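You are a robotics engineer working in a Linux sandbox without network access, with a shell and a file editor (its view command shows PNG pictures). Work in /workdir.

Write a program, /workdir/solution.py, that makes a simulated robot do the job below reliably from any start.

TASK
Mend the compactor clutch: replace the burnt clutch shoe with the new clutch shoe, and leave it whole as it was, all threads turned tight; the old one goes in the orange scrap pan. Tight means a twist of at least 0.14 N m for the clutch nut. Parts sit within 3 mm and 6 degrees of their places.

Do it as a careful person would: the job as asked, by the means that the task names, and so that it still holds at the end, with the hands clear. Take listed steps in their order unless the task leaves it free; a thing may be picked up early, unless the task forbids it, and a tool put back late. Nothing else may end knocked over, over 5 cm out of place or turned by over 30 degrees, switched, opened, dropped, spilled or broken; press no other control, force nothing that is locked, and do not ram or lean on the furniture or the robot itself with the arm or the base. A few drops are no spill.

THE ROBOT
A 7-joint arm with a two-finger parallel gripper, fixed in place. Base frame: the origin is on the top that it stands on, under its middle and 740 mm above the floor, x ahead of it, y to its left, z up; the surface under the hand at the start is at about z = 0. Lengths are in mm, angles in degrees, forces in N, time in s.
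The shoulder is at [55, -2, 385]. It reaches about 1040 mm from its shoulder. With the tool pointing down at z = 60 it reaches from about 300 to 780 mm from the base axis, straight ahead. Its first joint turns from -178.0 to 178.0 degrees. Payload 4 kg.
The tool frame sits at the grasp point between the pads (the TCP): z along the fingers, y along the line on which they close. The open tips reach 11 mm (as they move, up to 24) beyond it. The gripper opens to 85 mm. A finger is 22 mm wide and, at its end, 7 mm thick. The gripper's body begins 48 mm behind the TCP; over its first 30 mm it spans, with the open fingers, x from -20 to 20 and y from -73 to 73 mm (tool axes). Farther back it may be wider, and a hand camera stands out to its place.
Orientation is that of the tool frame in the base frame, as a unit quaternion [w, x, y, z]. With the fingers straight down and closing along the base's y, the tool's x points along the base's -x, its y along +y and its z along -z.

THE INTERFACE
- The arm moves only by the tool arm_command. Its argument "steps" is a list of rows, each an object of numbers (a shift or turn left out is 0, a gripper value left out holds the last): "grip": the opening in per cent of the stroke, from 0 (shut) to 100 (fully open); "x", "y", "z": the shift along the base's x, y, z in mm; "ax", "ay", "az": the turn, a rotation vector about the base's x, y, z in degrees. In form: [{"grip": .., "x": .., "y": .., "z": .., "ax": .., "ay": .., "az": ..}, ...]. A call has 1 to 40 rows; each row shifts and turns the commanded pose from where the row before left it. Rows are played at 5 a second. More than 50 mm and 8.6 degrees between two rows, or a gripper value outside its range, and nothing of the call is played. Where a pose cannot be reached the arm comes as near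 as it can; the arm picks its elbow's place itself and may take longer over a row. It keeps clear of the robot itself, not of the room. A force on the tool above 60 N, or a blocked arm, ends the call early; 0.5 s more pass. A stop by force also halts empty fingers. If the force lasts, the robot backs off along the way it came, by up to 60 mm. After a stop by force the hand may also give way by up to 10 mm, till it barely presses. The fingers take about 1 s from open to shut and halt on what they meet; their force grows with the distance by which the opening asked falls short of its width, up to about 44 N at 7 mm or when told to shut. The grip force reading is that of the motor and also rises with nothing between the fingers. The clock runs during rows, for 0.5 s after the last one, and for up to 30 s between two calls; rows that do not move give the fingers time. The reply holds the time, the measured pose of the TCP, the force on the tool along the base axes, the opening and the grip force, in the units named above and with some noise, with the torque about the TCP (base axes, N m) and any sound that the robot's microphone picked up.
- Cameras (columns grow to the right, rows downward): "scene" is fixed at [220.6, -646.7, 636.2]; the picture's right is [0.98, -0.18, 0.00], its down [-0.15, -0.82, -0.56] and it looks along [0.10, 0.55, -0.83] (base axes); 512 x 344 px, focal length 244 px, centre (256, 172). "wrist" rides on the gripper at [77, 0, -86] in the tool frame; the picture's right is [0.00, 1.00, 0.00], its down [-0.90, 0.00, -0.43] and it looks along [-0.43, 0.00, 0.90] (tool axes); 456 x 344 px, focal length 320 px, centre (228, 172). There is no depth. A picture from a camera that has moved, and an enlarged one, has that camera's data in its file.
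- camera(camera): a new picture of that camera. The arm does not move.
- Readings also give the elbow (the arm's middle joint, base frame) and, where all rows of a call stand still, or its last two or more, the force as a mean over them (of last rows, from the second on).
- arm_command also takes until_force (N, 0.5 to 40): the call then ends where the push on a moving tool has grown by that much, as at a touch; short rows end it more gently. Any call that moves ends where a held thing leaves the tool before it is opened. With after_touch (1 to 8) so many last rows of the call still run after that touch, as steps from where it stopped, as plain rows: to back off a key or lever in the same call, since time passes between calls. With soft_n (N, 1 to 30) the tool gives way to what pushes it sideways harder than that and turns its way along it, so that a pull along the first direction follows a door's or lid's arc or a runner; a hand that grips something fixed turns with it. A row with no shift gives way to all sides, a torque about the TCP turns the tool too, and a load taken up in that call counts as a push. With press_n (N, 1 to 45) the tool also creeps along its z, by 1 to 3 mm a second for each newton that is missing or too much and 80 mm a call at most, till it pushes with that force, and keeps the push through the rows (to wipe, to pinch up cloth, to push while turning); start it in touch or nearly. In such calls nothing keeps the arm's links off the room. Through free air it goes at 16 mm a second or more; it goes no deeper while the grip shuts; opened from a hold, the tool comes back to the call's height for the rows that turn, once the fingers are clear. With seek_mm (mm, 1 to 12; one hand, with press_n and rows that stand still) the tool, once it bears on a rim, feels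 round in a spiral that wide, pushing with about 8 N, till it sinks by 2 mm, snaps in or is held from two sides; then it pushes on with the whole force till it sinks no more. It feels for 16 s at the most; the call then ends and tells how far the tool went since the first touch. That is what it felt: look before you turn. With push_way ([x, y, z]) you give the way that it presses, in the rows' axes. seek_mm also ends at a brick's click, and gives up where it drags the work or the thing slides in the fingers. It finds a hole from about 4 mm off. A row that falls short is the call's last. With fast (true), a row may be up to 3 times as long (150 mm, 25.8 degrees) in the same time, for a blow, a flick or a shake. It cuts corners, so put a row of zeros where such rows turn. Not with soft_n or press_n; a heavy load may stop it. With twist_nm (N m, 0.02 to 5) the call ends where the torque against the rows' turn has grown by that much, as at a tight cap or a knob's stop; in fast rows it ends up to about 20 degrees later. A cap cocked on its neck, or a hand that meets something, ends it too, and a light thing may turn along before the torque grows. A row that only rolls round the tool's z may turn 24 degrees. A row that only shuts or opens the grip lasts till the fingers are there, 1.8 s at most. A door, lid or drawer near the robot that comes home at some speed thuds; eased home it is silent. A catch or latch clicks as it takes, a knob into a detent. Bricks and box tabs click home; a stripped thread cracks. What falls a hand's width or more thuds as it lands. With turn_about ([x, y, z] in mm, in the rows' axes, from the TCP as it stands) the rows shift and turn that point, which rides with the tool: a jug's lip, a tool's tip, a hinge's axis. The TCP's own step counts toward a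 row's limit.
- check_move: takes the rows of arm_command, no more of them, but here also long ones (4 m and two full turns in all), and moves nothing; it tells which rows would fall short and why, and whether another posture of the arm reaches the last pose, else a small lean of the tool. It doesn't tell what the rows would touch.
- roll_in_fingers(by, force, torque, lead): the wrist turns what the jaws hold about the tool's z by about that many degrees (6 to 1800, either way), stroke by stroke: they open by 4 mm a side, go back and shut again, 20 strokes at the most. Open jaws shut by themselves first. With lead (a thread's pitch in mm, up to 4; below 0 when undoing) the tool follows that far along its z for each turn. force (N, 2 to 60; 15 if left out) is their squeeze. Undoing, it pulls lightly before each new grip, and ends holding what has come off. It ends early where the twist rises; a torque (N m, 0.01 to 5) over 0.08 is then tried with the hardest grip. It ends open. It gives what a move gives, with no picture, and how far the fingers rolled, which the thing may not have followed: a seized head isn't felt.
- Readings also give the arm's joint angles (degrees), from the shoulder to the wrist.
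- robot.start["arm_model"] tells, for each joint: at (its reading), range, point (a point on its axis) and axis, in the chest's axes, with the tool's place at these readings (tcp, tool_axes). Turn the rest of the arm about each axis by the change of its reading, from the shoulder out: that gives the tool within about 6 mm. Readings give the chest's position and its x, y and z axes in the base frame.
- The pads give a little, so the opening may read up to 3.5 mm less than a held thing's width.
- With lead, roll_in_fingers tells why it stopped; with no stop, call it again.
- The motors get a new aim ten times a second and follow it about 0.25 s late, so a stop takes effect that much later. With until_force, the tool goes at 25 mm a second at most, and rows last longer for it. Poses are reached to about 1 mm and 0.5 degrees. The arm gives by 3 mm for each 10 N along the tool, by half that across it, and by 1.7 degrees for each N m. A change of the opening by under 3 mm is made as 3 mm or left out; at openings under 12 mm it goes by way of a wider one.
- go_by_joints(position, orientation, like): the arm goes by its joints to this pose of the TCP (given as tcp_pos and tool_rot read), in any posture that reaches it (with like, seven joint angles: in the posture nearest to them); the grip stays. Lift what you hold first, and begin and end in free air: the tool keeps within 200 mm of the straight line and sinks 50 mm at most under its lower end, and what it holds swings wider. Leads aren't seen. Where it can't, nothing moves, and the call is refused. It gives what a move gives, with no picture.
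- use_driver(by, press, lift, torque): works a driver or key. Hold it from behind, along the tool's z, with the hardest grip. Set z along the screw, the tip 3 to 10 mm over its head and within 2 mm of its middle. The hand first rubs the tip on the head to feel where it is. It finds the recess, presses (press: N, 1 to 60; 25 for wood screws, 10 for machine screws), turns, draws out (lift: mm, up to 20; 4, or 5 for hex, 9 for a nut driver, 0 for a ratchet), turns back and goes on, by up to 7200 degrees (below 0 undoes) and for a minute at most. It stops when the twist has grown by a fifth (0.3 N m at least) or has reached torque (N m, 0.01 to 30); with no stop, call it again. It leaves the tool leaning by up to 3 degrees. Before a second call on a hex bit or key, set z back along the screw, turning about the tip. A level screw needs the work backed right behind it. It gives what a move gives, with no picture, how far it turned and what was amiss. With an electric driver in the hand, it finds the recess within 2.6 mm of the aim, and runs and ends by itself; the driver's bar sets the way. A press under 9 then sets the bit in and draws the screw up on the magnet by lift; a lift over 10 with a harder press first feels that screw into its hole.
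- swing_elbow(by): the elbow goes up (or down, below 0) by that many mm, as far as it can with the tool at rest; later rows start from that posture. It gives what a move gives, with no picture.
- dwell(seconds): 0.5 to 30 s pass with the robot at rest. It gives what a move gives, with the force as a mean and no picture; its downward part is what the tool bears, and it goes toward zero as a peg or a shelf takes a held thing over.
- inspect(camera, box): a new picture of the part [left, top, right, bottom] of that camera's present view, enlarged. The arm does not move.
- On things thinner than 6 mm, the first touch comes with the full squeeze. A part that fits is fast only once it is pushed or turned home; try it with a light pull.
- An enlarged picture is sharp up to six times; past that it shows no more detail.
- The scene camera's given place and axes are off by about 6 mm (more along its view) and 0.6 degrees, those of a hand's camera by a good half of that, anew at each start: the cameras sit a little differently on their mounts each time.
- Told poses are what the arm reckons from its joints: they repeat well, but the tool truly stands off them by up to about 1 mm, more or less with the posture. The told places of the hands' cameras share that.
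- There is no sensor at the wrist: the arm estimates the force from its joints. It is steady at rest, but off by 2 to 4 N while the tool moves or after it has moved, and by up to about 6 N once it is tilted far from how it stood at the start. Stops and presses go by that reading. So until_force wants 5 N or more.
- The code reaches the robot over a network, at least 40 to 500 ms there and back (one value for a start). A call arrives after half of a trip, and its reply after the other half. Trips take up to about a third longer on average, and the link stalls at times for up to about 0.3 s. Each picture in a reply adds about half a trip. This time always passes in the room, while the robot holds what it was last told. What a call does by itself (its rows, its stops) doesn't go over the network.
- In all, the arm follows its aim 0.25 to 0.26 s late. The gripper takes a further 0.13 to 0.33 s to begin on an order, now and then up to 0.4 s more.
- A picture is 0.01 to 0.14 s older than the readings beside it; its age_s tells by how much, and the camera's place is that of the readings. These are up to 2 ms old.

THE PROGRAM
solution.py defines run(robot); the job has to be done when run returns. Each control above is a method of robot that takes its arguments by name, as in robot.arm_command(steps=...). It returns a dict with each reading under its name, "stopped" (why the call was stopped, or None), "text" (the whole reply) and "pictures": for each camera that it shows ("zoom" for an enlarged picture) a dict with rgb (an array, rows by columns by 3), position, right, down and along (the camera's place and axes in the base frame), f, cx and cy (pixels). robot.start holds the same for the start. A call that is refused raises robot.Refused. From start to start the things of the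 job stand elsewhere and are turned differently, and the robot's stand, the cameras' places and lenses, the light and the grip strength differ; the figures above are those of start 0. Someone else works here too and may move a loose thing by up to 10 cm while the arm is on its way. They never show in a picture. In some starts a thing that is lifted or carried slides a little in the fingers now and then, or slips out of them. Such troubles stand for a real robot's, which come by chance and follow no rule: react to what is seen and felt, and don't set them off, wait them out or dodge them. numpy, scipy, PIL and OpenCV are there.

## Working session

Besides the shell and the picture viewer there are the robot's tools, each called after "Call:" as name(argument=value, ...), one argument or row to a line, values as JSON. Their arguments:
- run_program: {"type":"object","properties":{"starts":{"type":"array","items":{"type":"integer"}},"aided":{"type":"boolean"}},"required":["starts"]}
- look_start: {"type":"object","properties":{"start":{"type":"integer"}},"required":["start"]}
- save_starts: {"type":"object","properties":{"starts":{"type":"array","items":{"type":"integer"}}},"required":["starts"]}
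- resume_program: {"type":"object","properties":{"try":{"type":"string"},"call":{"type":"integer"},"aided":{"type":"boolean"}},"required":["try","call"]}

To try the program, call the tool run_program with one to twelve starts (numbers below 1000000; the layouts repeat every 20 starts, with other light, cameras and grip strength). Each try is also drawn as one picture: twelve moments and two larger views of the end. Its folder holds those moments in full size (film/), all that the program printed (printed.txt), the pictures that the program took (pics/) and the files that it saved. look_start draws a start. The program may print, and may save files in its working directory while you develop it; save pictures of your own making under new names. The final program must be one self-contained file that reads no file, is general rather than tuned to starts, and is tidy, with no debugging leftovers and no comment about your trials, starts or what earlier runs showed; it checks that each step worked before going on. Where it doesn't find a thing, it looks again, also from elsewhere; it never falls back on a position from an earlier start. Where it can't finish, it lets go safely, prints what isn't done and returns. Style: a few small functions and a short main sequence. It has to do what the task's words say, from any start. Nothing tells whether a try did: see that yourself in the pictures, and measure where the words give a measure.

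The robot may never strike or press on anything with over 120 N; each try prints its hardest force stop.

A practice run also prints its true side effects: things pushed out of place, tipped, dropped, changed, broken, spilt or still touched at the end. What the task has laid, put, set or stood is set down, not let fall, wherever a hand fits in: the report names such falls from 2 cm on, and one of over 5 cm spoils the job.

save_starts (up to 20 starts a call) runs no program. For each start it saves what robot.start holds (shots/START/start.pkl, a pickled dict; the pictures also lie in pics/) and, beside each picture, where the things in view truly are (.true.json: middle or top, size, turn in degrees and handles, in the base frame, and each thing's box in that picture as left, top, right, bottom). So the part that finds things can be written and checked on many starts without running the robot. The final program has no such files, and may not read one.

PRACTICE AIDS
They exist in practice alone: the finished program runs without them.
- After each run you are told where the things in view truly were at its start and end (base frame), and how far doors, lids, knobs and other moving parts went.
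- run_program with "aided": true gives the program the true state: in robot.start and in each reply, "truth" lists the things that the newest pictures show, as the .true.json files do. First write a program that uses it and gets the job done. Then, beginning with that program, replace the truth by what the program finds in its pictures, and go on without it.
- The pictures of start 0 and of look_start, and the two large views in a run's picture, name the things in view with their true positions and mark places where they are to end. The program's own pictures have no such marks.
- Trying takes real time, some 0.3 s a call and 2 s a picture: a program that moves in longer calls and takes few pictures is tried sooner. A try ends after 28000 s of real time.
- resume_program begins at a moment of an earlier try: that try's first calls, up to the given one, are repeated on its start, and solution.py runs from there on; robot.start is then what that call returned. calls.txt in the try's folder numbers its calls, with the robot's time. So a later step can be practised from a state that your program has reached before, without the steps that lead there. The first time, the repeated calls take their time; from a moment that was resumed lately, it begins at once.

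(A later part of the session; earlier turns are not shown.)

View /workdir/dev/m0.png

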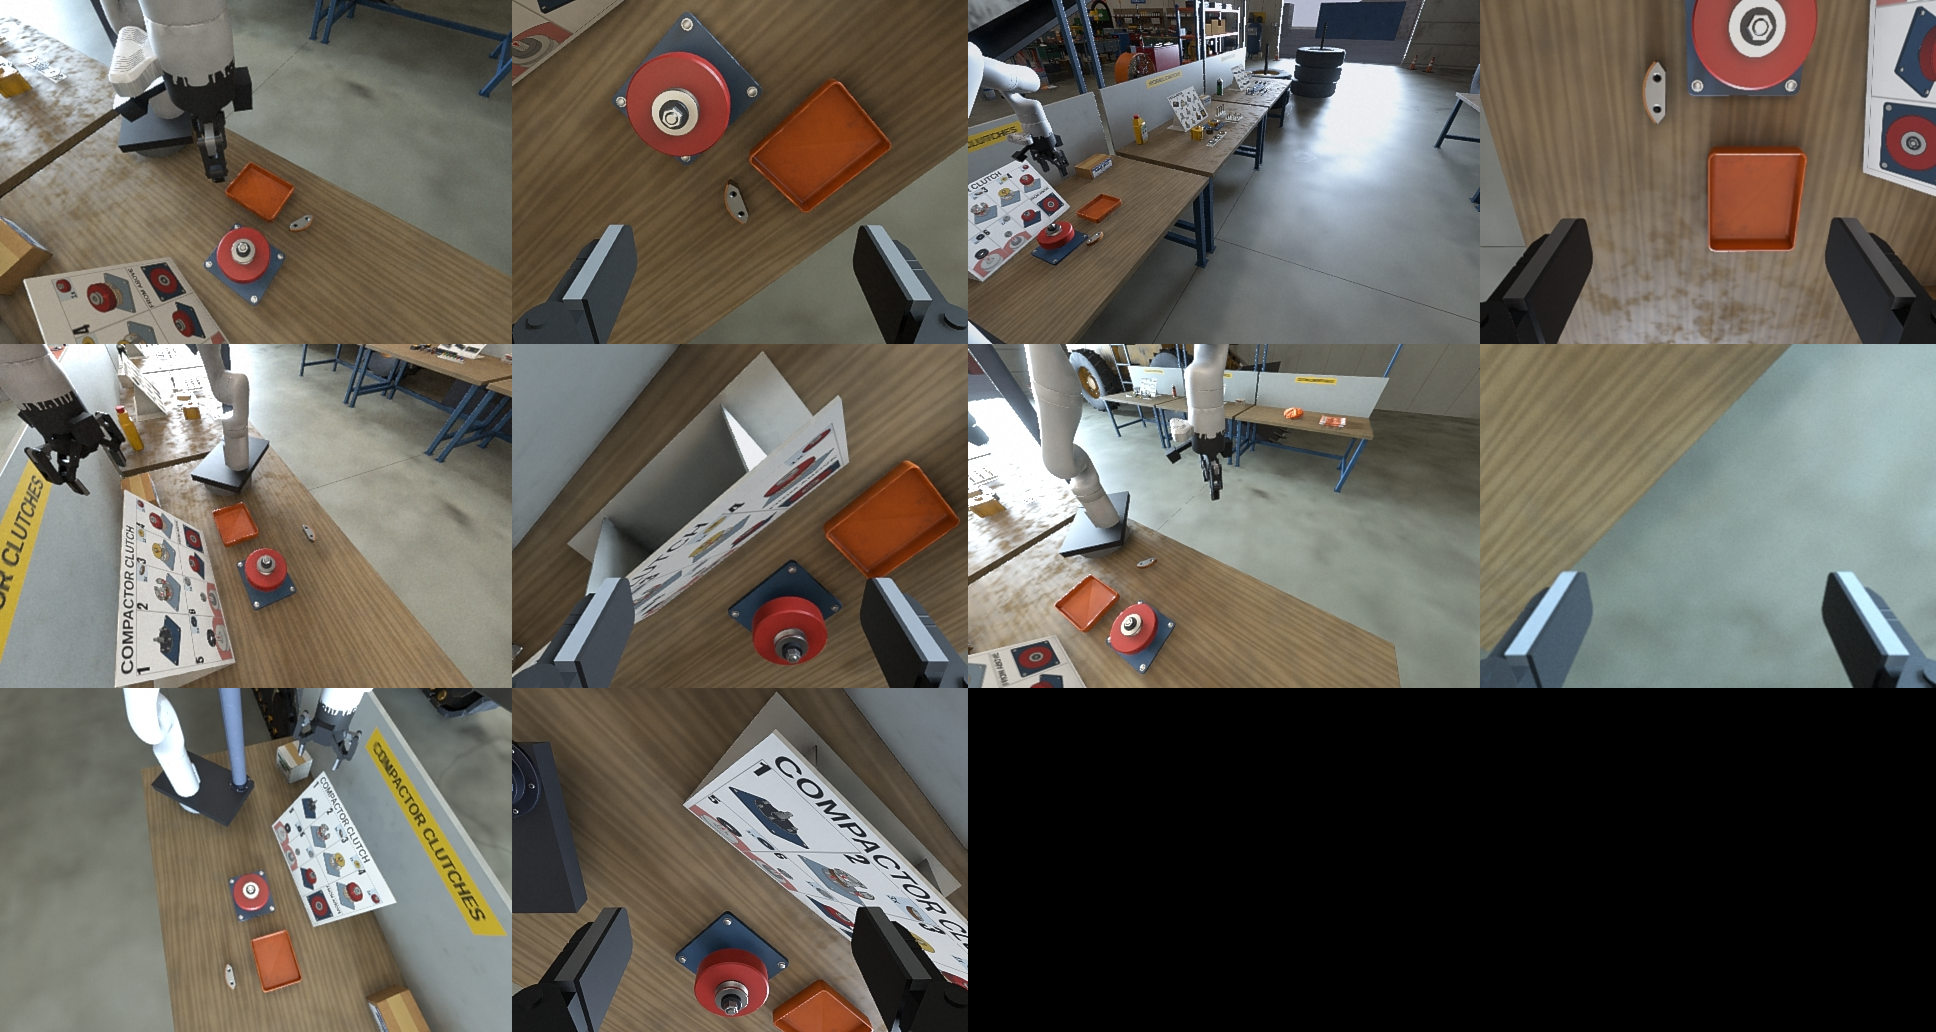

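View /workdir/dev/m1.png

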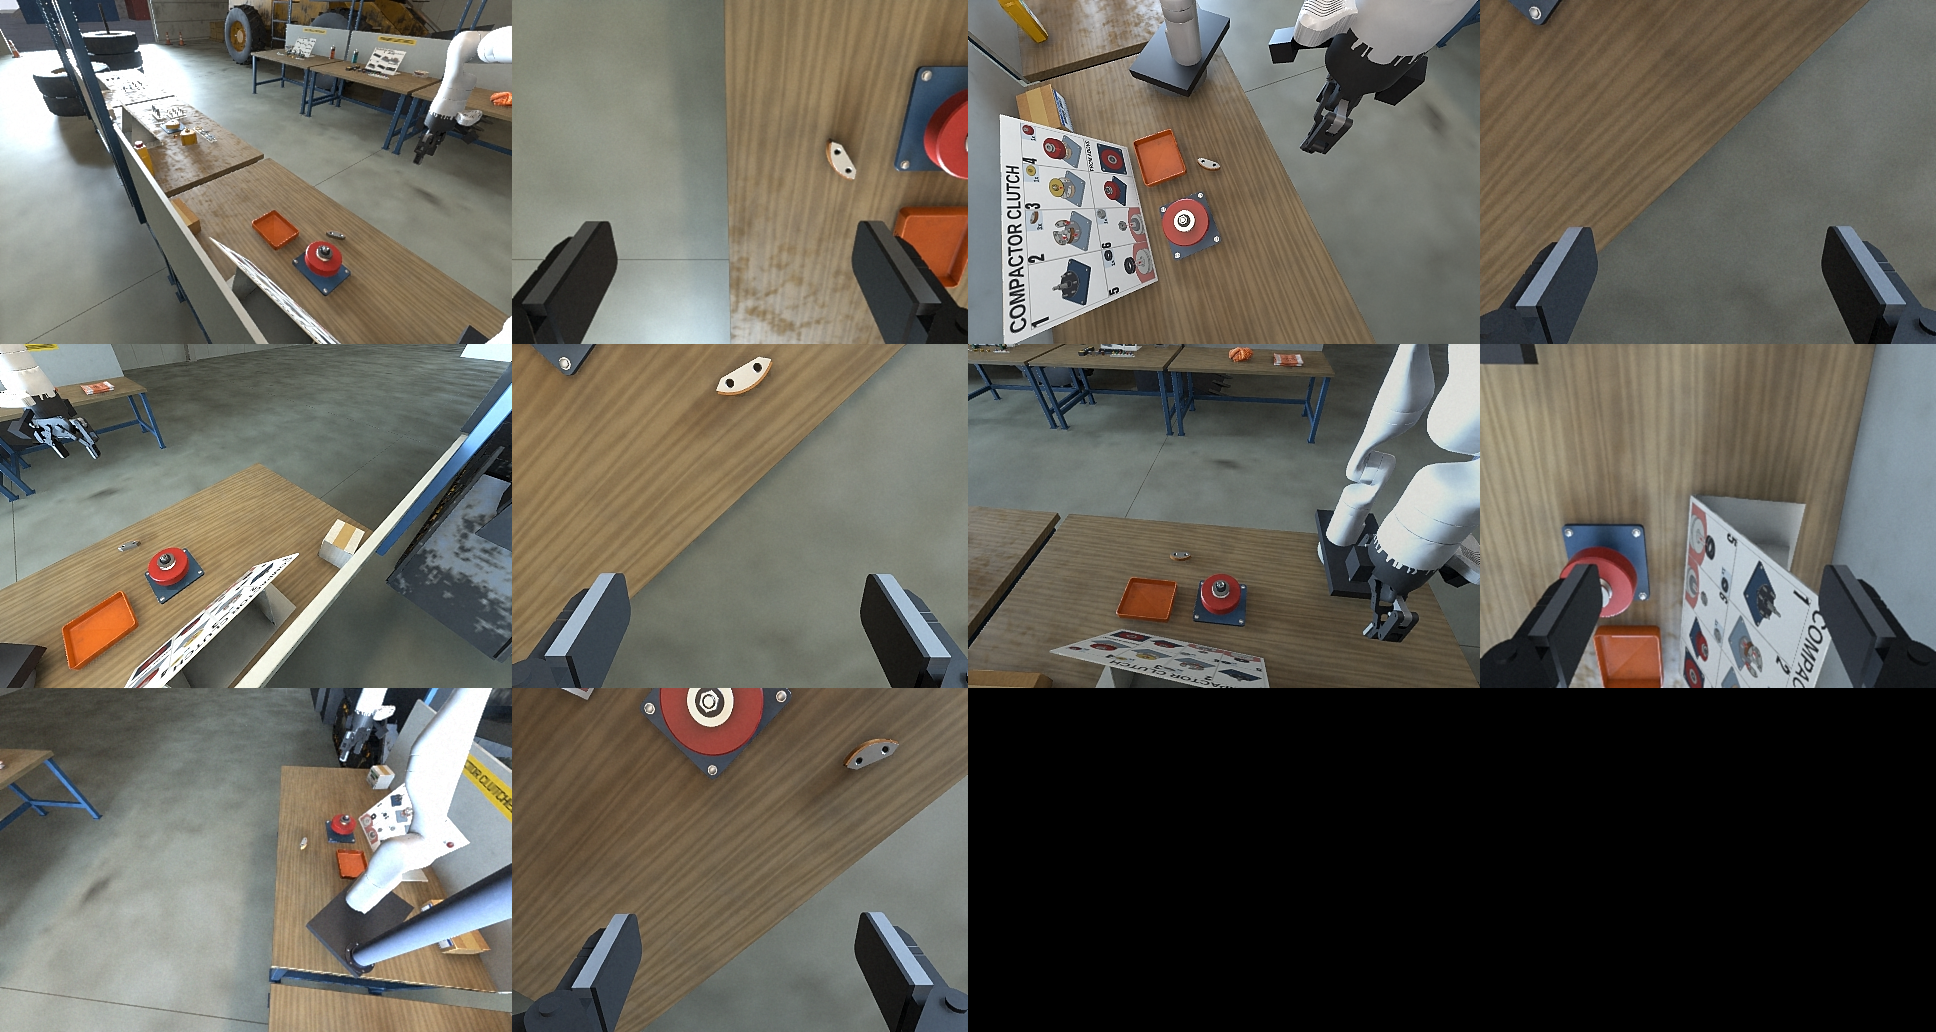

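View /workdir/dev/m2.png

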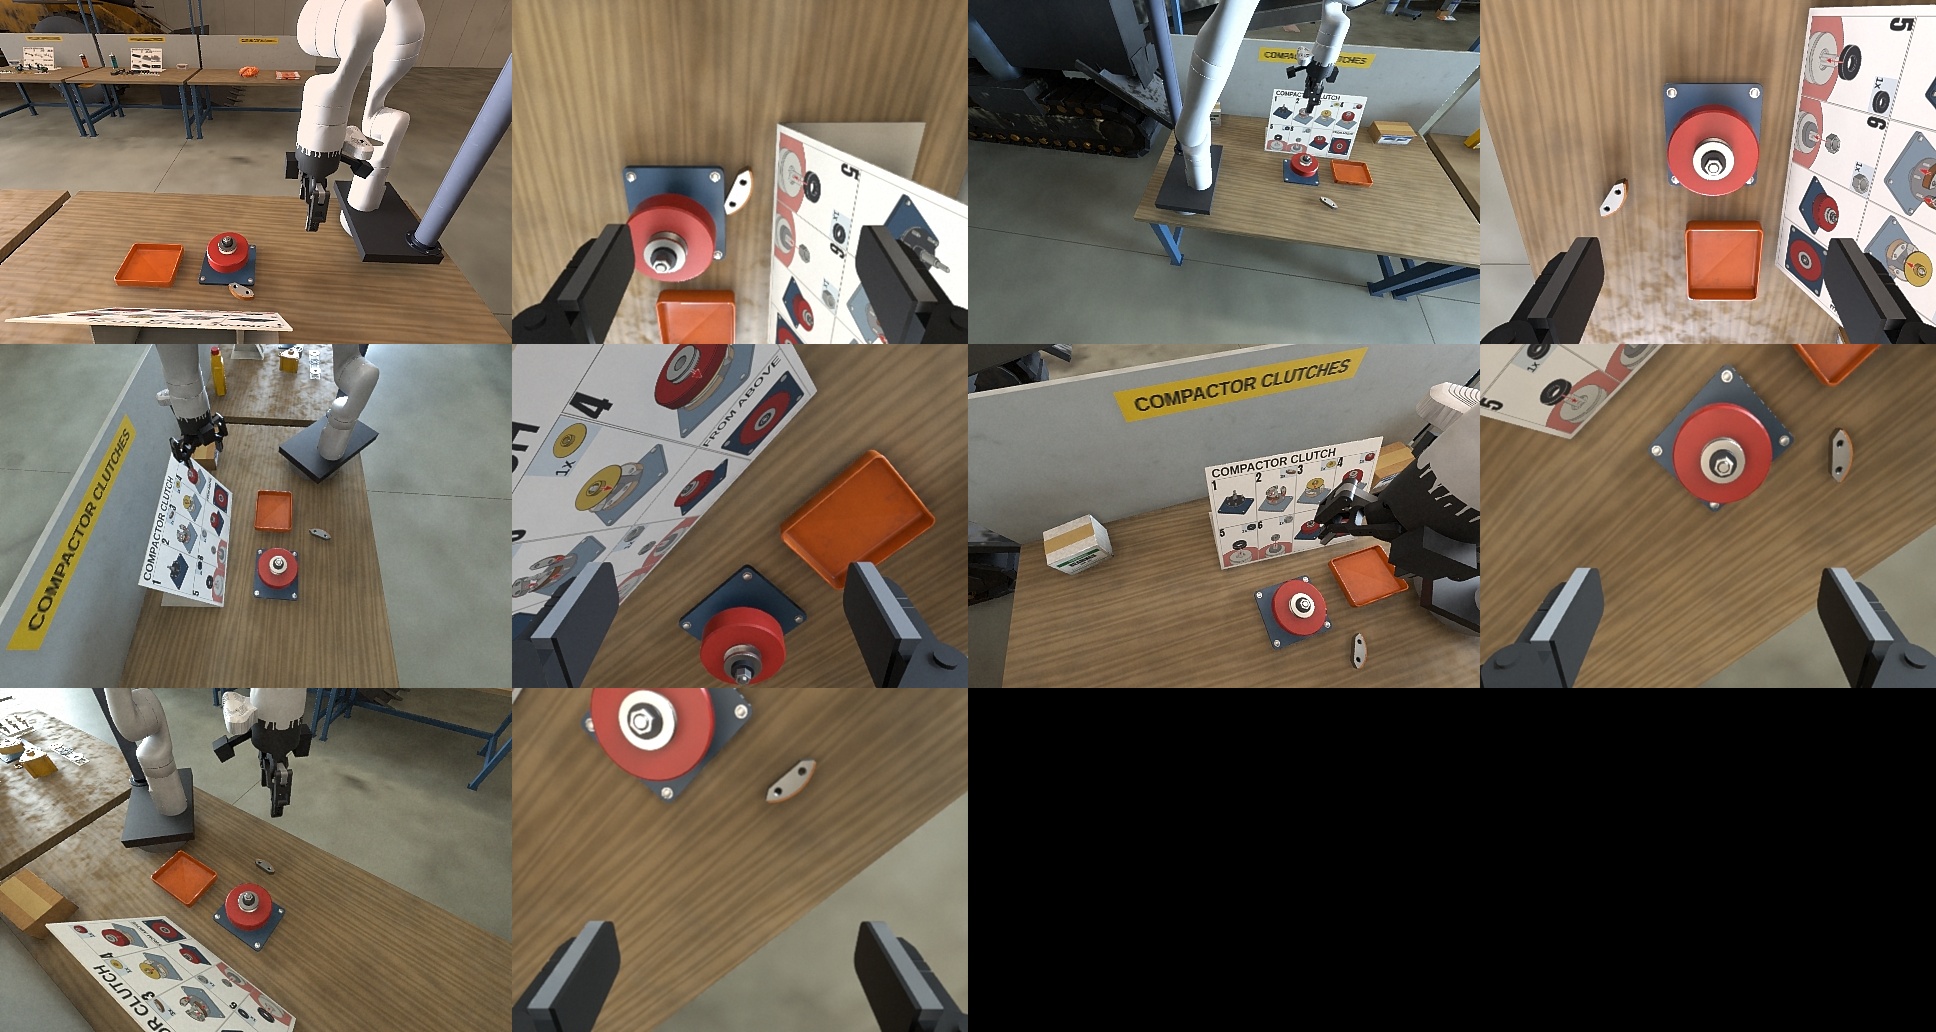

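View /workdir/dev/m3.png

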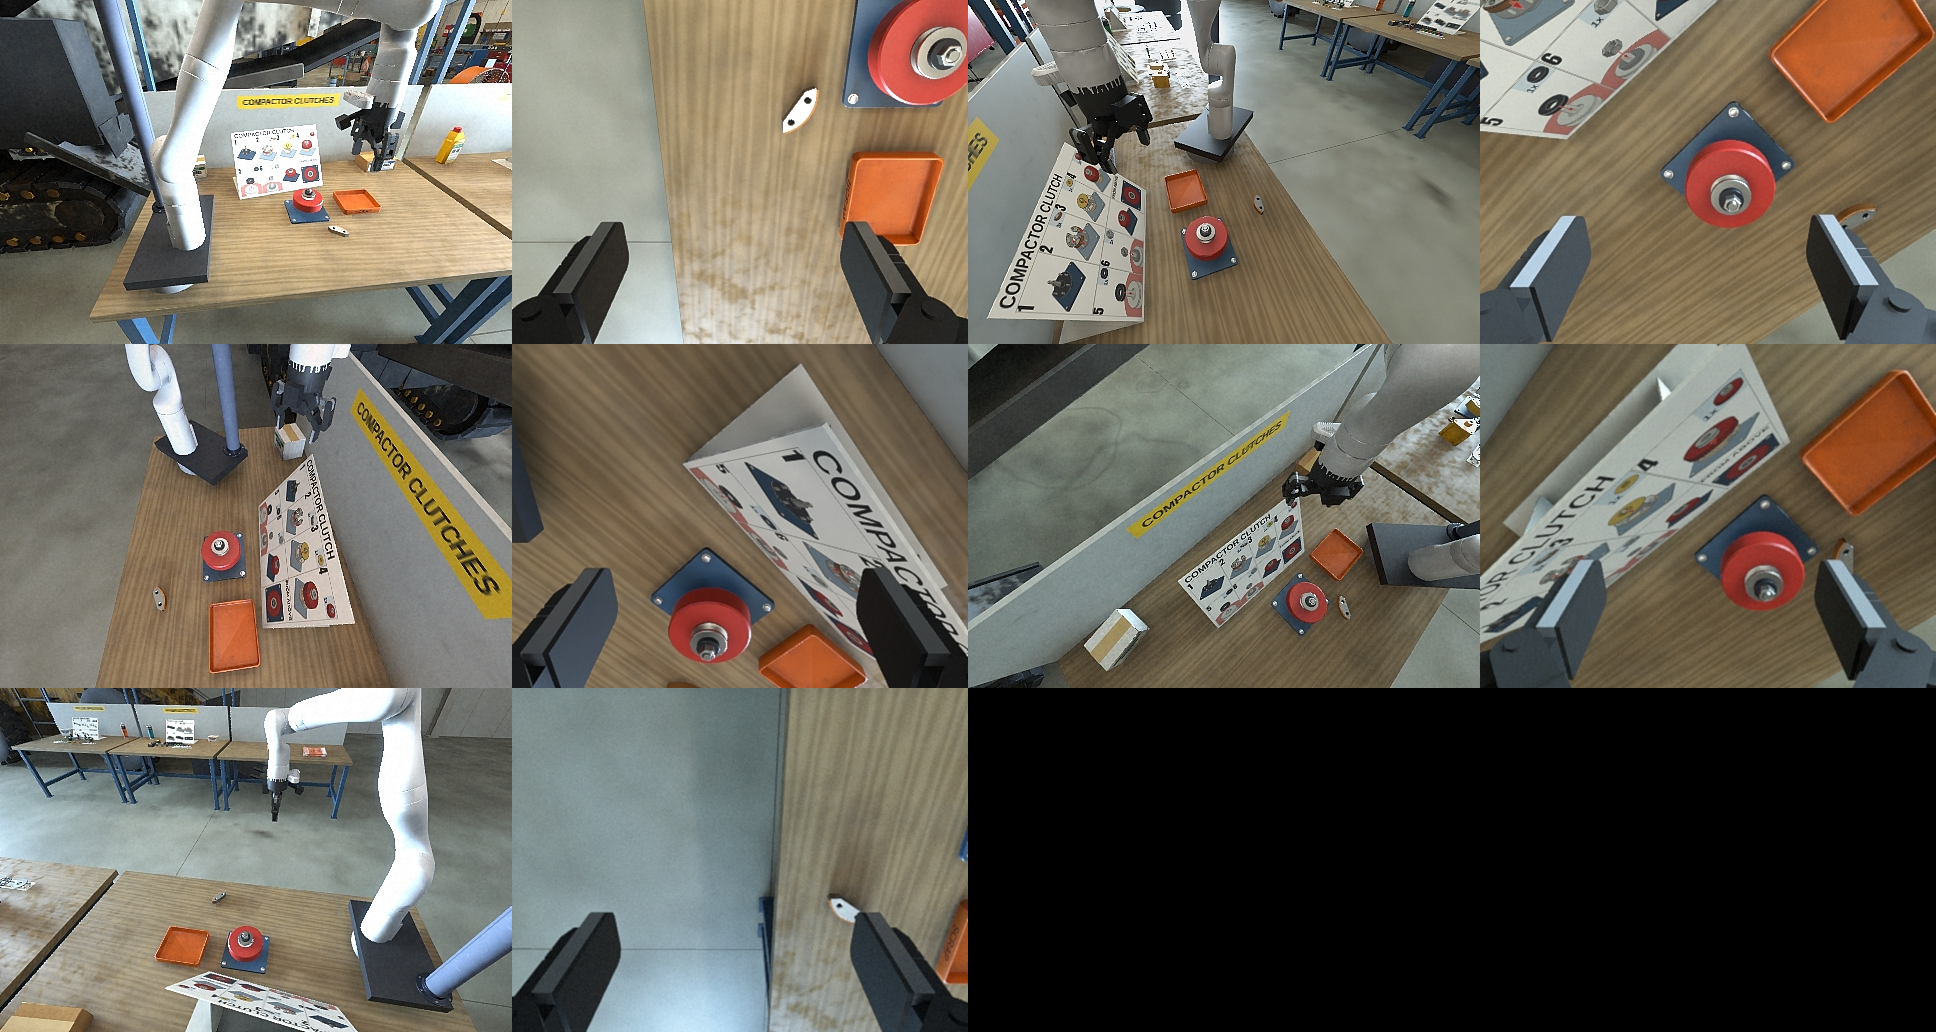

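```bash
cd /workdir; cat > dev/lib0.py <<'EOF'
import numpy as np, os, pickle
from scipy.spatial.transform import Rotation as Rot

def quat_R(q): return Rot.from_quat([q[1], q[2], q[3], q[0]]).as_matrix()
def down_R(yaw):
    return Rot.from_euler('z', yaw, degrees=True).as_matrix() @ np.diag([-1., 1., -1.])

class Arm:
    def __init__(s, robot):
        s.r = robot; s.last = robot.start
        s.p = np.array(robot.start['tcp_pos'], float); s.R = quat_R(robot.start['tool_rot'])
    def note(s, rep, tag=''):
        s.last = rep
        print(tag, '|', rep['text'].replace('\n', ' | ').split('| elbow')[0], '| STOP', rep['stopped'], '|', rep['text'].split('chest axes')[-1].split(']]')[-1].strip().replace('\n',' | '), list(rep.get('pictures', {})))
        return rep
    def sync(s):
        s.p = np.array(s.last['tcp_pos'], float); s.R = quat_R(s.last['tool_rot'])
    def move(s, p=None, R=None, grip=None, step=40., astep=8., tag='move', **kw):
        p = s.p if p is None else np.array(p, float); R = s.R if R is None else R
        d = p - s.p; w = Rot.from_matrix(R @ s.R.T).as_rotvec(degrees=True)
        n = int(max(1, np.ceil(np.linalg.norm(d) / step), np.ceil(np.linalg.norm(w) / astep)))
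        row = dict(zip(['x', 'y', 'z', 'ax', 'ay', 'az'], [float(v) for v in np.r_[d, w] / n]))
        if grip is not None: row['grip'] = float(grip)
        while n > 0:
            rep = s.note(s.r.arm_command(steps=[row] * min(n, 40), **kw), tag); n -= 40
            if rep['stopped']: s.sync(); return rep
        s.p, s.R = p, R
        return rep
    def grip(s, mm, **kw):
        return s.note(s.r.arm_command(steps=[{'grip': float(np.clip(mm / 85 * 100, 0, 100))}], **kw), 'grip %.1f' % mm)
EOF
cat dev/lib0.py > solution.py; cat >> solution.py <<'EOF'

def run(robot):
    print(os.getcwd(), os.listdir('.'))
    print(robot.start.get('truth'))
    a = Arm(robot)
    # start 11: clutch 500,190 ; leaflet 537,406
    R = down_R(90)
    a.move([520, 150, 330], R)
    R2 = Rot.from_euler('x', 25, degrees=True).as_matrix() @ R
    a.move([530, 210, 290], R2)
    r = robot.camera(camera='wrist'); print(r.keys(), r['text'])
    for b in ([0,0,228,172],[228,0,456,172],[0,120,228,292],[228,120,456,292]):
        r = robot.inspect(camera='wrist', box=b)
        print(r['text'], {k: (v.shape if hasattr(v,'shape') and v.size>3 else v) for k, v in r['pictures']['zoom'].items()})
    a.move([500, 190, 190], R)
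    robot.camera(camera='wrist')
    robot.inspect(camera='wrist', box=[128,100,328,250])
    a.move([500, 190, 200], R)
    a.move([500, 60, 200], R)
    R3 = Rot.from_euler('x', 40, degrees=True).as_matrix() @ R
    a.move([500, 100, 110], R3)
    robot.camera(camera='wrist')
    robot.inspect(camera='wrist', box=[114,60,342,232])
    a.move([500, 60, 200], R)
    a.move([605, 32, 80], R)
    robot.camera(camera='wrist')
EOF
```

```text
(no output)
```

Call:
run_program(
  starts=[11],
  aided=true,
)

```text
start 11: the program ran to its end; ended at 18 s after 18 calls; force stops 0; side effects: none; picture: runs/002_start11/film.png
truly, at the start (base frame, mm): clutch shoe middle [605.0, 32.0, 9.0], turned 56.0 degrees; clutch drum middle [500.0, 190.0, 71.0], turned 0.0 degrees; thick clutch washer middle [500.0, 190.0, 100.0], turned 0.0 degrees; clutch nut middle [500.0, 190.0, 109.0], turned 0.0 degrees; orange scrap pan top [730.0, 210.0, 4.0], turned 0.0 degrees; clutch leaflet middle [537.0, 406.0, 133.0], turned -1.0 degrees
truly, at the end (base frame, mm): clutch shoe middle [605.0, 32.0, 9.0], turned 56.0 degrees; clutch drum middle [500.0, 190.0, 71.0], turned 0.0 degrees; orange scrap pan top [730.0, 210.0, 4.0], turned 0.0 degrees; orange scrap pan middle [730.0, 210.0, 15.0], turned 0.0 degrees; clutch leaflet middle [537.0, 406.0, 133.0], turned -1.0 degrees
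has an f, cx and cy of its own {'position': array([489.1, 112. , 346. ]), 'right': array([-0.962 ,  0.2495,  0.1113]), 'down': array([0.2447, 0.6056, 0.7573]), 'along': array([ 0.1215,  0.7557, -0.6436]), 'f': 639.6, 'cx': 0.0, 'cy': 344.0, 'age_s': 0.031, 'rgb': (344, 456, 3)}
2.00 times; it has an f, cx and cy of its own {'position': array([489.1, 112. , 345.9]), 'right': array([-0.962 ,  0.2495,  0.1114]), 'down': array([0.2448, 0.6055, 0.7573]), 'along': array([ 0.1215,  0.7557, -0.6435]), 'f': 639.6, 'cx': 456.0, 'cy': 104.0, 'age_s': 0.028, 'rgb': (344, 456, 3)}
2.00 times; it has an f, cx and cy of its own {'position': array([489.1, 112. , 345.9]), 'right': array([-0.962 ,  0.2495,  0.1115]), 'down': array([0.2449, 0.6055, 0.7573]), 'along': array([ 0.1214,  0.7557, -0.6435]), 'f': 639.6, 'cx': 0.0, 'cy': 104.0, 'age_s': 0.035, 'rgb': (344, 456, 3)}
move | clock: 8.8 | tcp_pos: [481.1, 195.8, 198.1] | tool_rot: [0.003, -0.603, 0.798, -0.002] | force: [-0.2, 1.2, 0.6] | torque: [-0.2, -0.01, 0.11] | grip_width: 85.1 | finger_force: 0.1 | joint angles: [-13.8, 82.8, -101.9, 98.8, 81.4, 100.5, 167.6]  | STOP None |  []
move | clock: 10.7 | tcp_pos: [481.0, 195.5, 208.3] | tool_rot: [0.003, -0.603, 0.798, -0.002] | force: [-0.2, 0.6, -0.7] | torque: [-0.13, -0.2, -0.1] | grip_width: 85.1 | finger_force: 0.0 | joint angles: [-13.8, 81.8, -102.6, 98.2, 80.3, 101.0, 167.9]  | STOP None |  []
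move | clock: 12.4 | tcp_pos: [480.7, 65.4, 207.9] | tool_rot: [0.005, -0.603, 0.798, 0.002] | force: [-1.3, 0.7, 0.4] | torque: [-0.08, -0.26, 0.01] | grip_width: 85.1 | finger_force: 0.1 | joint angles: [-27.5, 93.4, -117.9, 106.0, 85.7, 117.2, 175.4]  | STOP None |  []
move | clock: 13.4 | tcp_pos: [480.2, 67.6, 205.2] | tool_rot: [0.01, -0.603, 0.798, 0.011] | force: [-0.7, 1.3, 0.5] | torque: [-0.26, -0.07, 0.03] | grip_width: 85.1 | finger_force: 0.0 | joint angles: [-27.6, 94.6, -118.9, 106.2, 86.1, 117.3, 175.6]  | STOP None |  []
move | clock: 16.3 | tcp_pos: [478.3, 31.7, 286.0] | tool_rot: [-0.176, -0.572, 0.764, -0.24] | force: [0.5, 0.6, 0.6] | torque: [0.09, 0.22, -0.26] | grip_width: 85.1 | finger_force: 0.1 | joint angles: [-13.7, 64.7, -85.5, 95.9, 72.0, 117.5, 175.1]  | STOP None |  []
move | clock: 17.3 | tcp_pos: [484.8, 30.8, 276.9] | tool_rot: [-0.177, -0.571, 0.765, -0.24] | force: [-0.9, 0.2, 1.9] | torque: [0.14, 0.02, 0.08] | grip_width: 85.1 | finger_force: 0.0 | joint angles: [-13.7, 65.7, -84.8, 95.4, 73.3, 117.0, 175.8]  | STOP None |  []
```

```bash
cd /workdir; ls -R runs/002_start11 | head -60; cat runs/002_start11/calls.txt; cut -c1-600 runs/002_start11/printed.txt | head -30
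```

```text
runs/002_start11:
calls.txt
film
film.png
pics
printed.txt
solution.py

runs/002_start11/film:
00_0s.png
01_0s.png
02_5s.png
03_5s.png
04_5s.png
05_11s.png
06_11s.png
07_16s.png
08_16s.png
09_16s.png
10_18s.png
11_18s.png

runs/002_start11/pics:
000_scene.json
000_scene.png
000_wrist.json
000_wrist.png
003_wrist.json
003_wrist.png
004_zoom.json
004_zoom.png
006_zoom.json
006_zoom.png
007_zoom.json
007_zoom.png
008_zoom.json
008_zoom.png
010_wrist.json
010_wrist.png
011_zoom.json
011_zoom.png
016_wrist.json
016_wrist.png
017_zoom.json
017_zoom.png
021_wrist.json
021_wrist.png
1 3.0 s arm_command
2 4.6 s arm_command
3 4.9 s camera
4 5.4 s inspect
5 5.9 s inspect
6 6.5 s inspect
7 7.0 s inspect
8 8.8 s arm_command
9 9.1 s camera
10 9.5 s inspect
11 10.7 s arm_command
12 12.4 s arm_command
13 13.4 s arm_command
14 13.8 s camera
15 14.3 s inspect
16 16.3 s arm_command
17 17.3 s arm_command
18 17.6 s camera
/workdir/runs/002_start11 ['.link', 'solution.py', 'printed.txt', 'pics']
[{'name': 'clutch shoe', 'centre': [605.0, 32.0, 9.0], 'size': [28.0, 76.0, 18.0], 'yaw': 56.0, 'tilt': 0, 'foot_top_z': [0.0, 18.0]}, {'name': 'clutch drum', 'centre': [500.0, 190.0, 71.0], 'size': [122.0, 122.0, 51.0], 'yaw': 0.0, 'tilt': 0, 'foot_top_z': [45.0, 96.0]}, {'name': 'thick clutch washer', 'centre': [500.0, 190.0, 100.0], 'size': [32.0, 32.0, 8.0], 'yaw': 0.0, 'tilt': 0, 'foot_top_z': [96.0, 104.0]}, {'name': 'clutch nut', 'centre': [500.0, 190.0, 109.0], 'size': [19.0, 22.0, 11.0], 'yaw': 0.0, 'tilt': 0, 'foot_top_z': [104.0, 115.0]}, {'name': 'orange scrap pan', 'top': [730.0, 
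move | clock: 3.0 | tcp_pos: [501.0, 155.9, 338.1] | tool_rot: [0.001, -0.601, 0.799, 0.001] | force: [-0.9, 1.5, 0.7] | torque: [-0.27, -0.25, 0.01] | grip_width: 85.1 | finger_force: 0.1 | joint angles: [-14.5, 75.4, -117.6, 86.1, 75.6, 117.5, 175.1]  | STOP None |  []
move | clock: 4.6 | tcp_pos: [511.3, 215.6, 298.2] | tool_rot: [0.132, -0.589, 0.779, 0.172] | force: [-0.2, -0.4, 0.0] | torque: [-0.09, -0.3, 0.04] | grip_width: 85.1 | finger_force: 0.2 | joint angles: [-19.3, 91.0, -127.6, 95.0, 81.8, 103.1, 175.5]  | STOP None |  []
dict_keys(['stopped', 'text', 'taken', 'truth', 'pictures']) taken
2.00 times; it has an f, cx and cy of its own {'position': array([489.1, 112. , 345.9]), 'right': array([-0.962 ,  0.2496,  0.1115]), 'down': array([0.2449, 0.6054, 0.7573]), 'along': array([ 0.1215,  0.7558, -0.6435]), 'f': 639.6, 'cx': 456.0, 'cy': 344.0, 'age_s': 0.019, 'rgb': (344, 456, 3)}
2.00 times; it has an f, cx and cy of its own {'position': array([489.1, 112. , 346. ]), 'right': array([-0.962 ,  0.2495,  0.1113]), 'down': array([0.2447, 0.6056, 0.7573]), 'along': array([ 0.1215,  0.7557, -0.6436]), 'f': 639.6, 'cx': 0.0, 'cy': 344.0, 'age_s': 0.031, 'rgb': (344, 456, 3)}
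2.00 times; it has an f, cx and cy of its own {'position': array([489.1, 112. , 345.9]), 'right': array([-0.962 ,  0.2495,  0.1114]), 'down': array([0.2448, 0.6055, 0.7573]), 'along': array([ 0.1215,  0.7557, -0.6435]), 'f': 639.6, 'cx': 456.0, 'cy': 104.0, 'age_s': 0.028, 'rgb': (344, 456, 3)}
2.00 times; it has an f, cx and cy of its own {'position': array([489.1, 112. , 345.9]), 'right': array([-0.962 ,  0.2495,  0.1115]), 'down': array([0.2449, 0.6055, 0.7573]), 'along': array([ 0.1214,  0.7557, -0.6435]), 'f': 639.6, 'cx': 0.0, 'cy': 104.0, 'age_s': 0.035, 'rgb': (344, 456, 3)}
move | clock: 8.8 | tcp_pos: [481.1, 195.8, 198.1] | tool_rot: [0.003, -0.603, 0.798, -0.002] | force: [-0.2, 1.2, 0.6] | torque: [-0.2, -0.01, 0.11] | grip_width: 85.1 | finger_force: 0.1 | joint angles: [-13.8, 82.8, -101.9, 98.8, 81.4, 100.5, 167.6]  | STOP None |  []
move | clock: 10.7 | tcp_pos: [481.0, 195.5, 208.3] | tool_rot: [0.003, -0.603, 0.798, -0.002] | force: [-0.2, 0.6, -0.7] | torque: [-0.13, -0.2, -0.1] | grip_width: 85.1 | finger_force: 0.0 | joint angles: [-13.8, 81.8, -102.6, 98.2, 80.3, 101.0, 167.9]  | STOP None |  []
move | clock: 12.4 | tcp_pos: [480.7, 65.4, 207.9] | tool_rot: [0.005, -0.603, 0.798, 0.002] | force: [-1.3, 0.7, 0.4] | torque: [-0.08, -0.26, 0.01] | grip_width: 85.1 | finger_force: 0.1 | joint angles: [-27.5, 93.4, -117.9, 106.0, 85.7, 117.2, 175.4]  | STOP None |  []
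move | clock: 13.4 | tcp_pos: [480.2, 67.6, 205.2] | tool_rot: [0.01, -0.603, 0.798, 0.011] | force: [-0.7, 1.3, 0.5] | torque: [-0.26, -0.07, 0.03] | grip_width: 85.1 | finger_force: 0.0 | joint angles: [-27.6, 94.6, -118.9, 106.2, 86.1, 117.3, 175.6]  | STOP None |  []
move | clock: 16.3 | tcp_pos: [478.3, 31.7, 286.0] | tool_rot: [-0.176, -0.572, 0.764, -0.24] | force: [0.5, 0.6, 0.6] | torque: [0.09, 0.22, -0.26] | grip_width: 85.1 | finger_force: 0.1 | joint angles: [-13.7, 64.7, -85.5, 95.9, 72.0, 117.5, 175.1]  | STOP None |  []
move | clock: 17.3 | tcp_pos: [484.8, 30.8, 276.9] | tool_rot: [-0.177, -0.571, 0.765, -0.24] | force: [-0.9, 0.2, 1.9] | torque: [0.14, 0.02, 0.08] | grip_width: 85.1 | finger_force: 0.0 | joint angles: [-13.7, 65.7, -84.8, 95.4, 73.3, 117.0, 175.8]  | STOP None |  []
```

View /workdir/runs/002_start11/film.png

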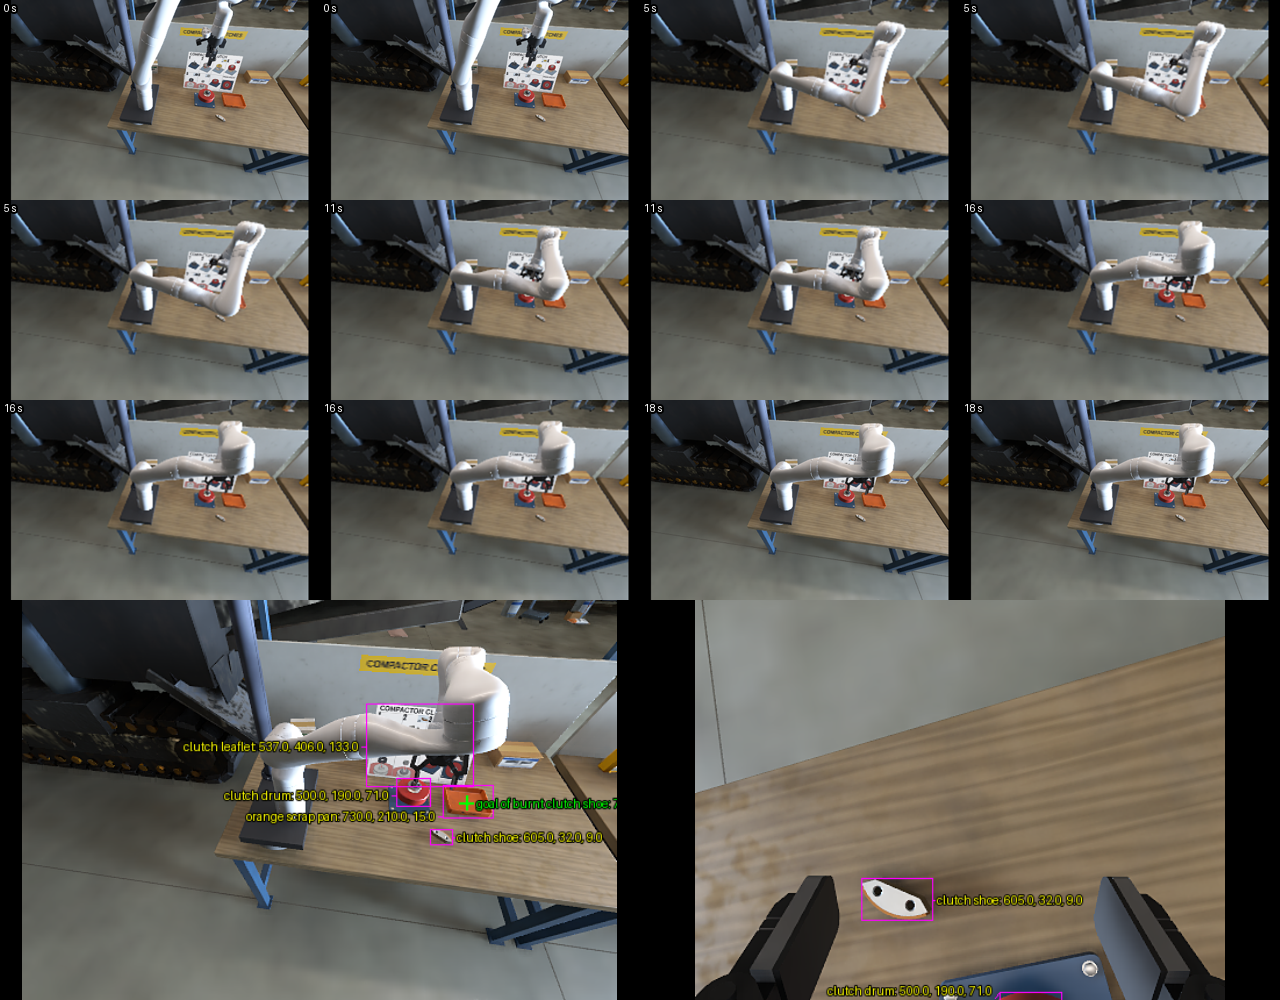

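```bash
cd /workdir; cat > dev/mont.py <<'EOF'
import sys
from PIL import Image, ImageDraw
out, cols, sc = sys.argv[1], int(sys.argv[2]), float(sys.argv[3])
fs = sys.argv[4:]
ims = [Image.open(f).convert('RGB') for f in fs]
ims = [i.resize((int(i.width*sc), int(i.height*sc)), Image.LANCZOS) for i in ims]
w = max(i.width for i in ims); h = max(i.height for i in ims)
m = Image.new('RGB', (w*cols, h*((len(ims)+cols-1)//cols)))
for k, i in enumerate(ims):
    ImageDraw.Draw(i).text((3,3), '/'.join(fs[k].split('/')[-3:]).replace('pics/',''), fill=(255,255,0))
    m.paste(i, ((k%cols)*w, (k//cols)*h))
m.save(out)
EOF
p=runs/002_start11/pics; python3 dev/mont.py dev/a.png 3 1.2 $p/003_wrist.png $p/004_zoom.png $p/006_zoom.png $p/007_zoom.png $p/008_zoom.png $p/011_zoom.png
```

```text
(no output)
```

View /workdir/dev/a.png

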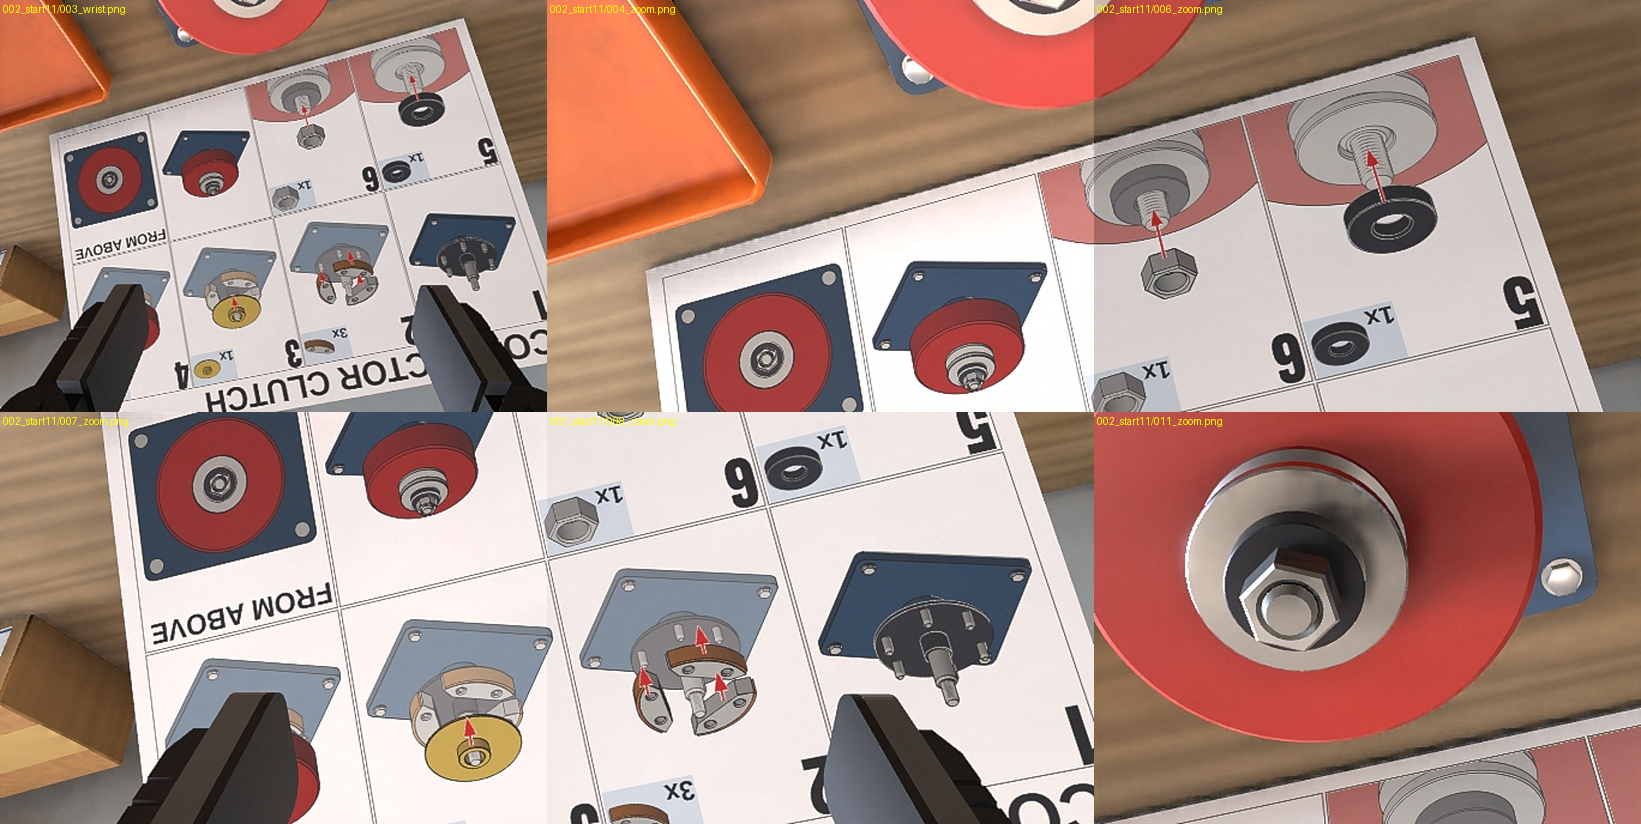

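```bash
cd /workdir; cat > dev/lib0.py <<'EOF'
import numpy as np, os, pickle
from scipy.spatial.transform import Rotation as Rot
np.set_printoptions(precision=2, suppress=True, linewidth=200)

def quat_R(q): return Rot.from_quat([q[1], q[2], q[3], q[0]]).as_matrix()
def R_quat(R):
    q = Rot.from_matrix(R).as_quat(); return [float(q[3]), float(q[0]), float(q[1]), float(q[2])]
def down_R(yaw, tilt=0.):
    """camera on the side 'yaw' of the tool"""
    return Rot.from_euler('z', yaw, degrees=True).as_matrix() @ np.diag([1., -1., -1.]) @ Rot.from_euler('y', -tilt, degrees=True).as_matrix()
def wrap(a, p=360.): return (a + p/2) % p - p/2

class Arm:
    def __init__(s, robot):
        s.r = robot; s.last = robot.start; s.sync()
    def note(s, rep, tag=''):
        if 'tcp_pos' in rep: s.last = rep
        L = rep['text'].split('\n')
        known = ('clock','tcp_pos','tool_rot','force','torque','grip_width','finger_force','joint angles','elbow','chest')
        extra = [l for l in L if not l.startswith(known)]
        R = quat_R(rep['tool_rot'])
        print('%-10s t=%.1f p=%s yaw=%.1f z=%s F=%s T=%s w=%.1f ff=%.1f q=%s' % (tag, rep['clock'], rep['tcp_pos'], np.degrees(np.arctan2(R[1,0],R[0,0])), np.degrees(R[:2,2]), rep['force'], rep['torque'], rep['grip_width'], rep['finger_force'], np.round(rep['joint angles']).astype(int)), 'STOP:%s' % rep['stopped'] if rep['stopped'] else '', extra if extra else '')
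        return rep
    def sync(s):
        s.p = np.array(s.last['tcp_pos'], float); s.R = quat_R(s.last['tool_rot'])
    def move(s, p=None, R=None, grip=None, step=40., astep=8., tag='move', hold=0, **kw):
        p = s.p if p is None else np.array(p, float); R = s.R if R is None else R
        d = p - s.p; w = Rot.from_matrix(R @ s.R.T).as_rotvec(degrees=True)
        n = int(max(1, np.ceil(np.linalg.norm(d) / step), np.ceil(np.linalg.norm(w) / astep)))
        row = dict(zip(['x', 'y', 'z', 'ax', 'ay', 'az'], [float(v) for v in np.r_[d, w] / n]))
        if grip is not None: row['grip'] = float(grip / 85 * 100)
        rows = [row] * n + [{'x': 0}] * hold
        while rows:
            rep = s.note(s.r.arm_command(steps=rows[:40], **kw), tag); rows = rows[40:]
            if rep['stopped']: s.sync(); return rep
        s.p, s.R = p, R
        return rep
    def rel(s, d, **kw): return s.move(s.p + np.array(d, float), **kw)
    def grip(s, mm, **kw):
        return s.note(s.r.arm_command(steps=[{'grip': float(np.clip(mm / 85 * 100, 0, 100))}], **kw), 'grip %.1f' % mm)
    def joints(s, p, yaw):
        az = np.degrees(np.arctan2(p[1], p[0] - 60))
        like = [az, 25, 0, 90, 0, 65, wrap(yaw - az)]
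        rep = s.note(s.r.go_by_joints(position=[float(v) for v in p], orientation=R_quat(down_R(yaw)), like=[float(v) for v in like]), 'joints')
        s.sync(); return rep
    def pic(s, name, box=None, cam='wrist'):
        rep = s.r.camera(camera=cam) if box is None else s.r.inspect(camera=cam, box=[int(b) for b in box])
        pic = rep['pictures'][cam if box is None else 'zoom']
        pickle.dump(dict(pic=pic, tcp=s.last['tcp_pos'], rot=s.last['tool_rot'], w=s.last['grip_width'], truth=rep.get('truth')), open(name + '.pkl', 'wb'))
        from PIL import Image; Image.fromarray(pic['rgb']).save(name + '.png')
        return rep
def show(rep):
    for t in rep.get('truth') or []:
        if 'leaflet' not in t['name'] and 'pan' not in t['name']: print('      ', t)
EOF
cat dev/lib0.py > solution.py; cat >> solution.py <<'EOF'

def run(robot):
    a = Arm(robot)
    c = np.array([500., -10., 0])
    a.rel([0, 0, 40])
    a.joints([500, -100, 400], 0)
    a.move([500, -10, 300], down_R(0))
    a.move(hold=3)
    show(a.pic('over300'))
    a.move([500, -10, 160], down_R(0))
    a.pic('over160')
    a.pic('sc160', cam='scene')
    a.move([500, -110, 160], down_R(-90))
    # side view
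    a.move([500, -70, 110], down_R(-90, 45))
    a.pic('side')
    a.move([500, -70, 160], down_R(-90))
    # finger tip depth on the bench
    a.move([400, -150, 160], down_R(0))
    for w in (85, 60, 40, 30, 19, 0):
        a.move([400, -150, 40], down_R(0), grip=w)
        a.grip(w)
        a.pic('fing%d' % w)
        a.move([400, -150, 0], step=2, until_force=6, tag='touch')
        a.move(hold=3)
        a.sync()
        a.rel([0, 0, 15])
    a.move([400, -150, 160], down_R(0), grip=40)
    a.move([500, -10, 160], down_R(0))
    a.move([500, -10, 131], down_R(0), step=10)
    a.pic('at_nut')
    a.grip(0)
    a.pic('nut_gripped')
    r = a.note(robot.roll_in_fingers(by=-720, force=20, lead=-1.75), 'roll')
    show(a.pic('after_roll'))
EOF
```

```text
(no output)
```

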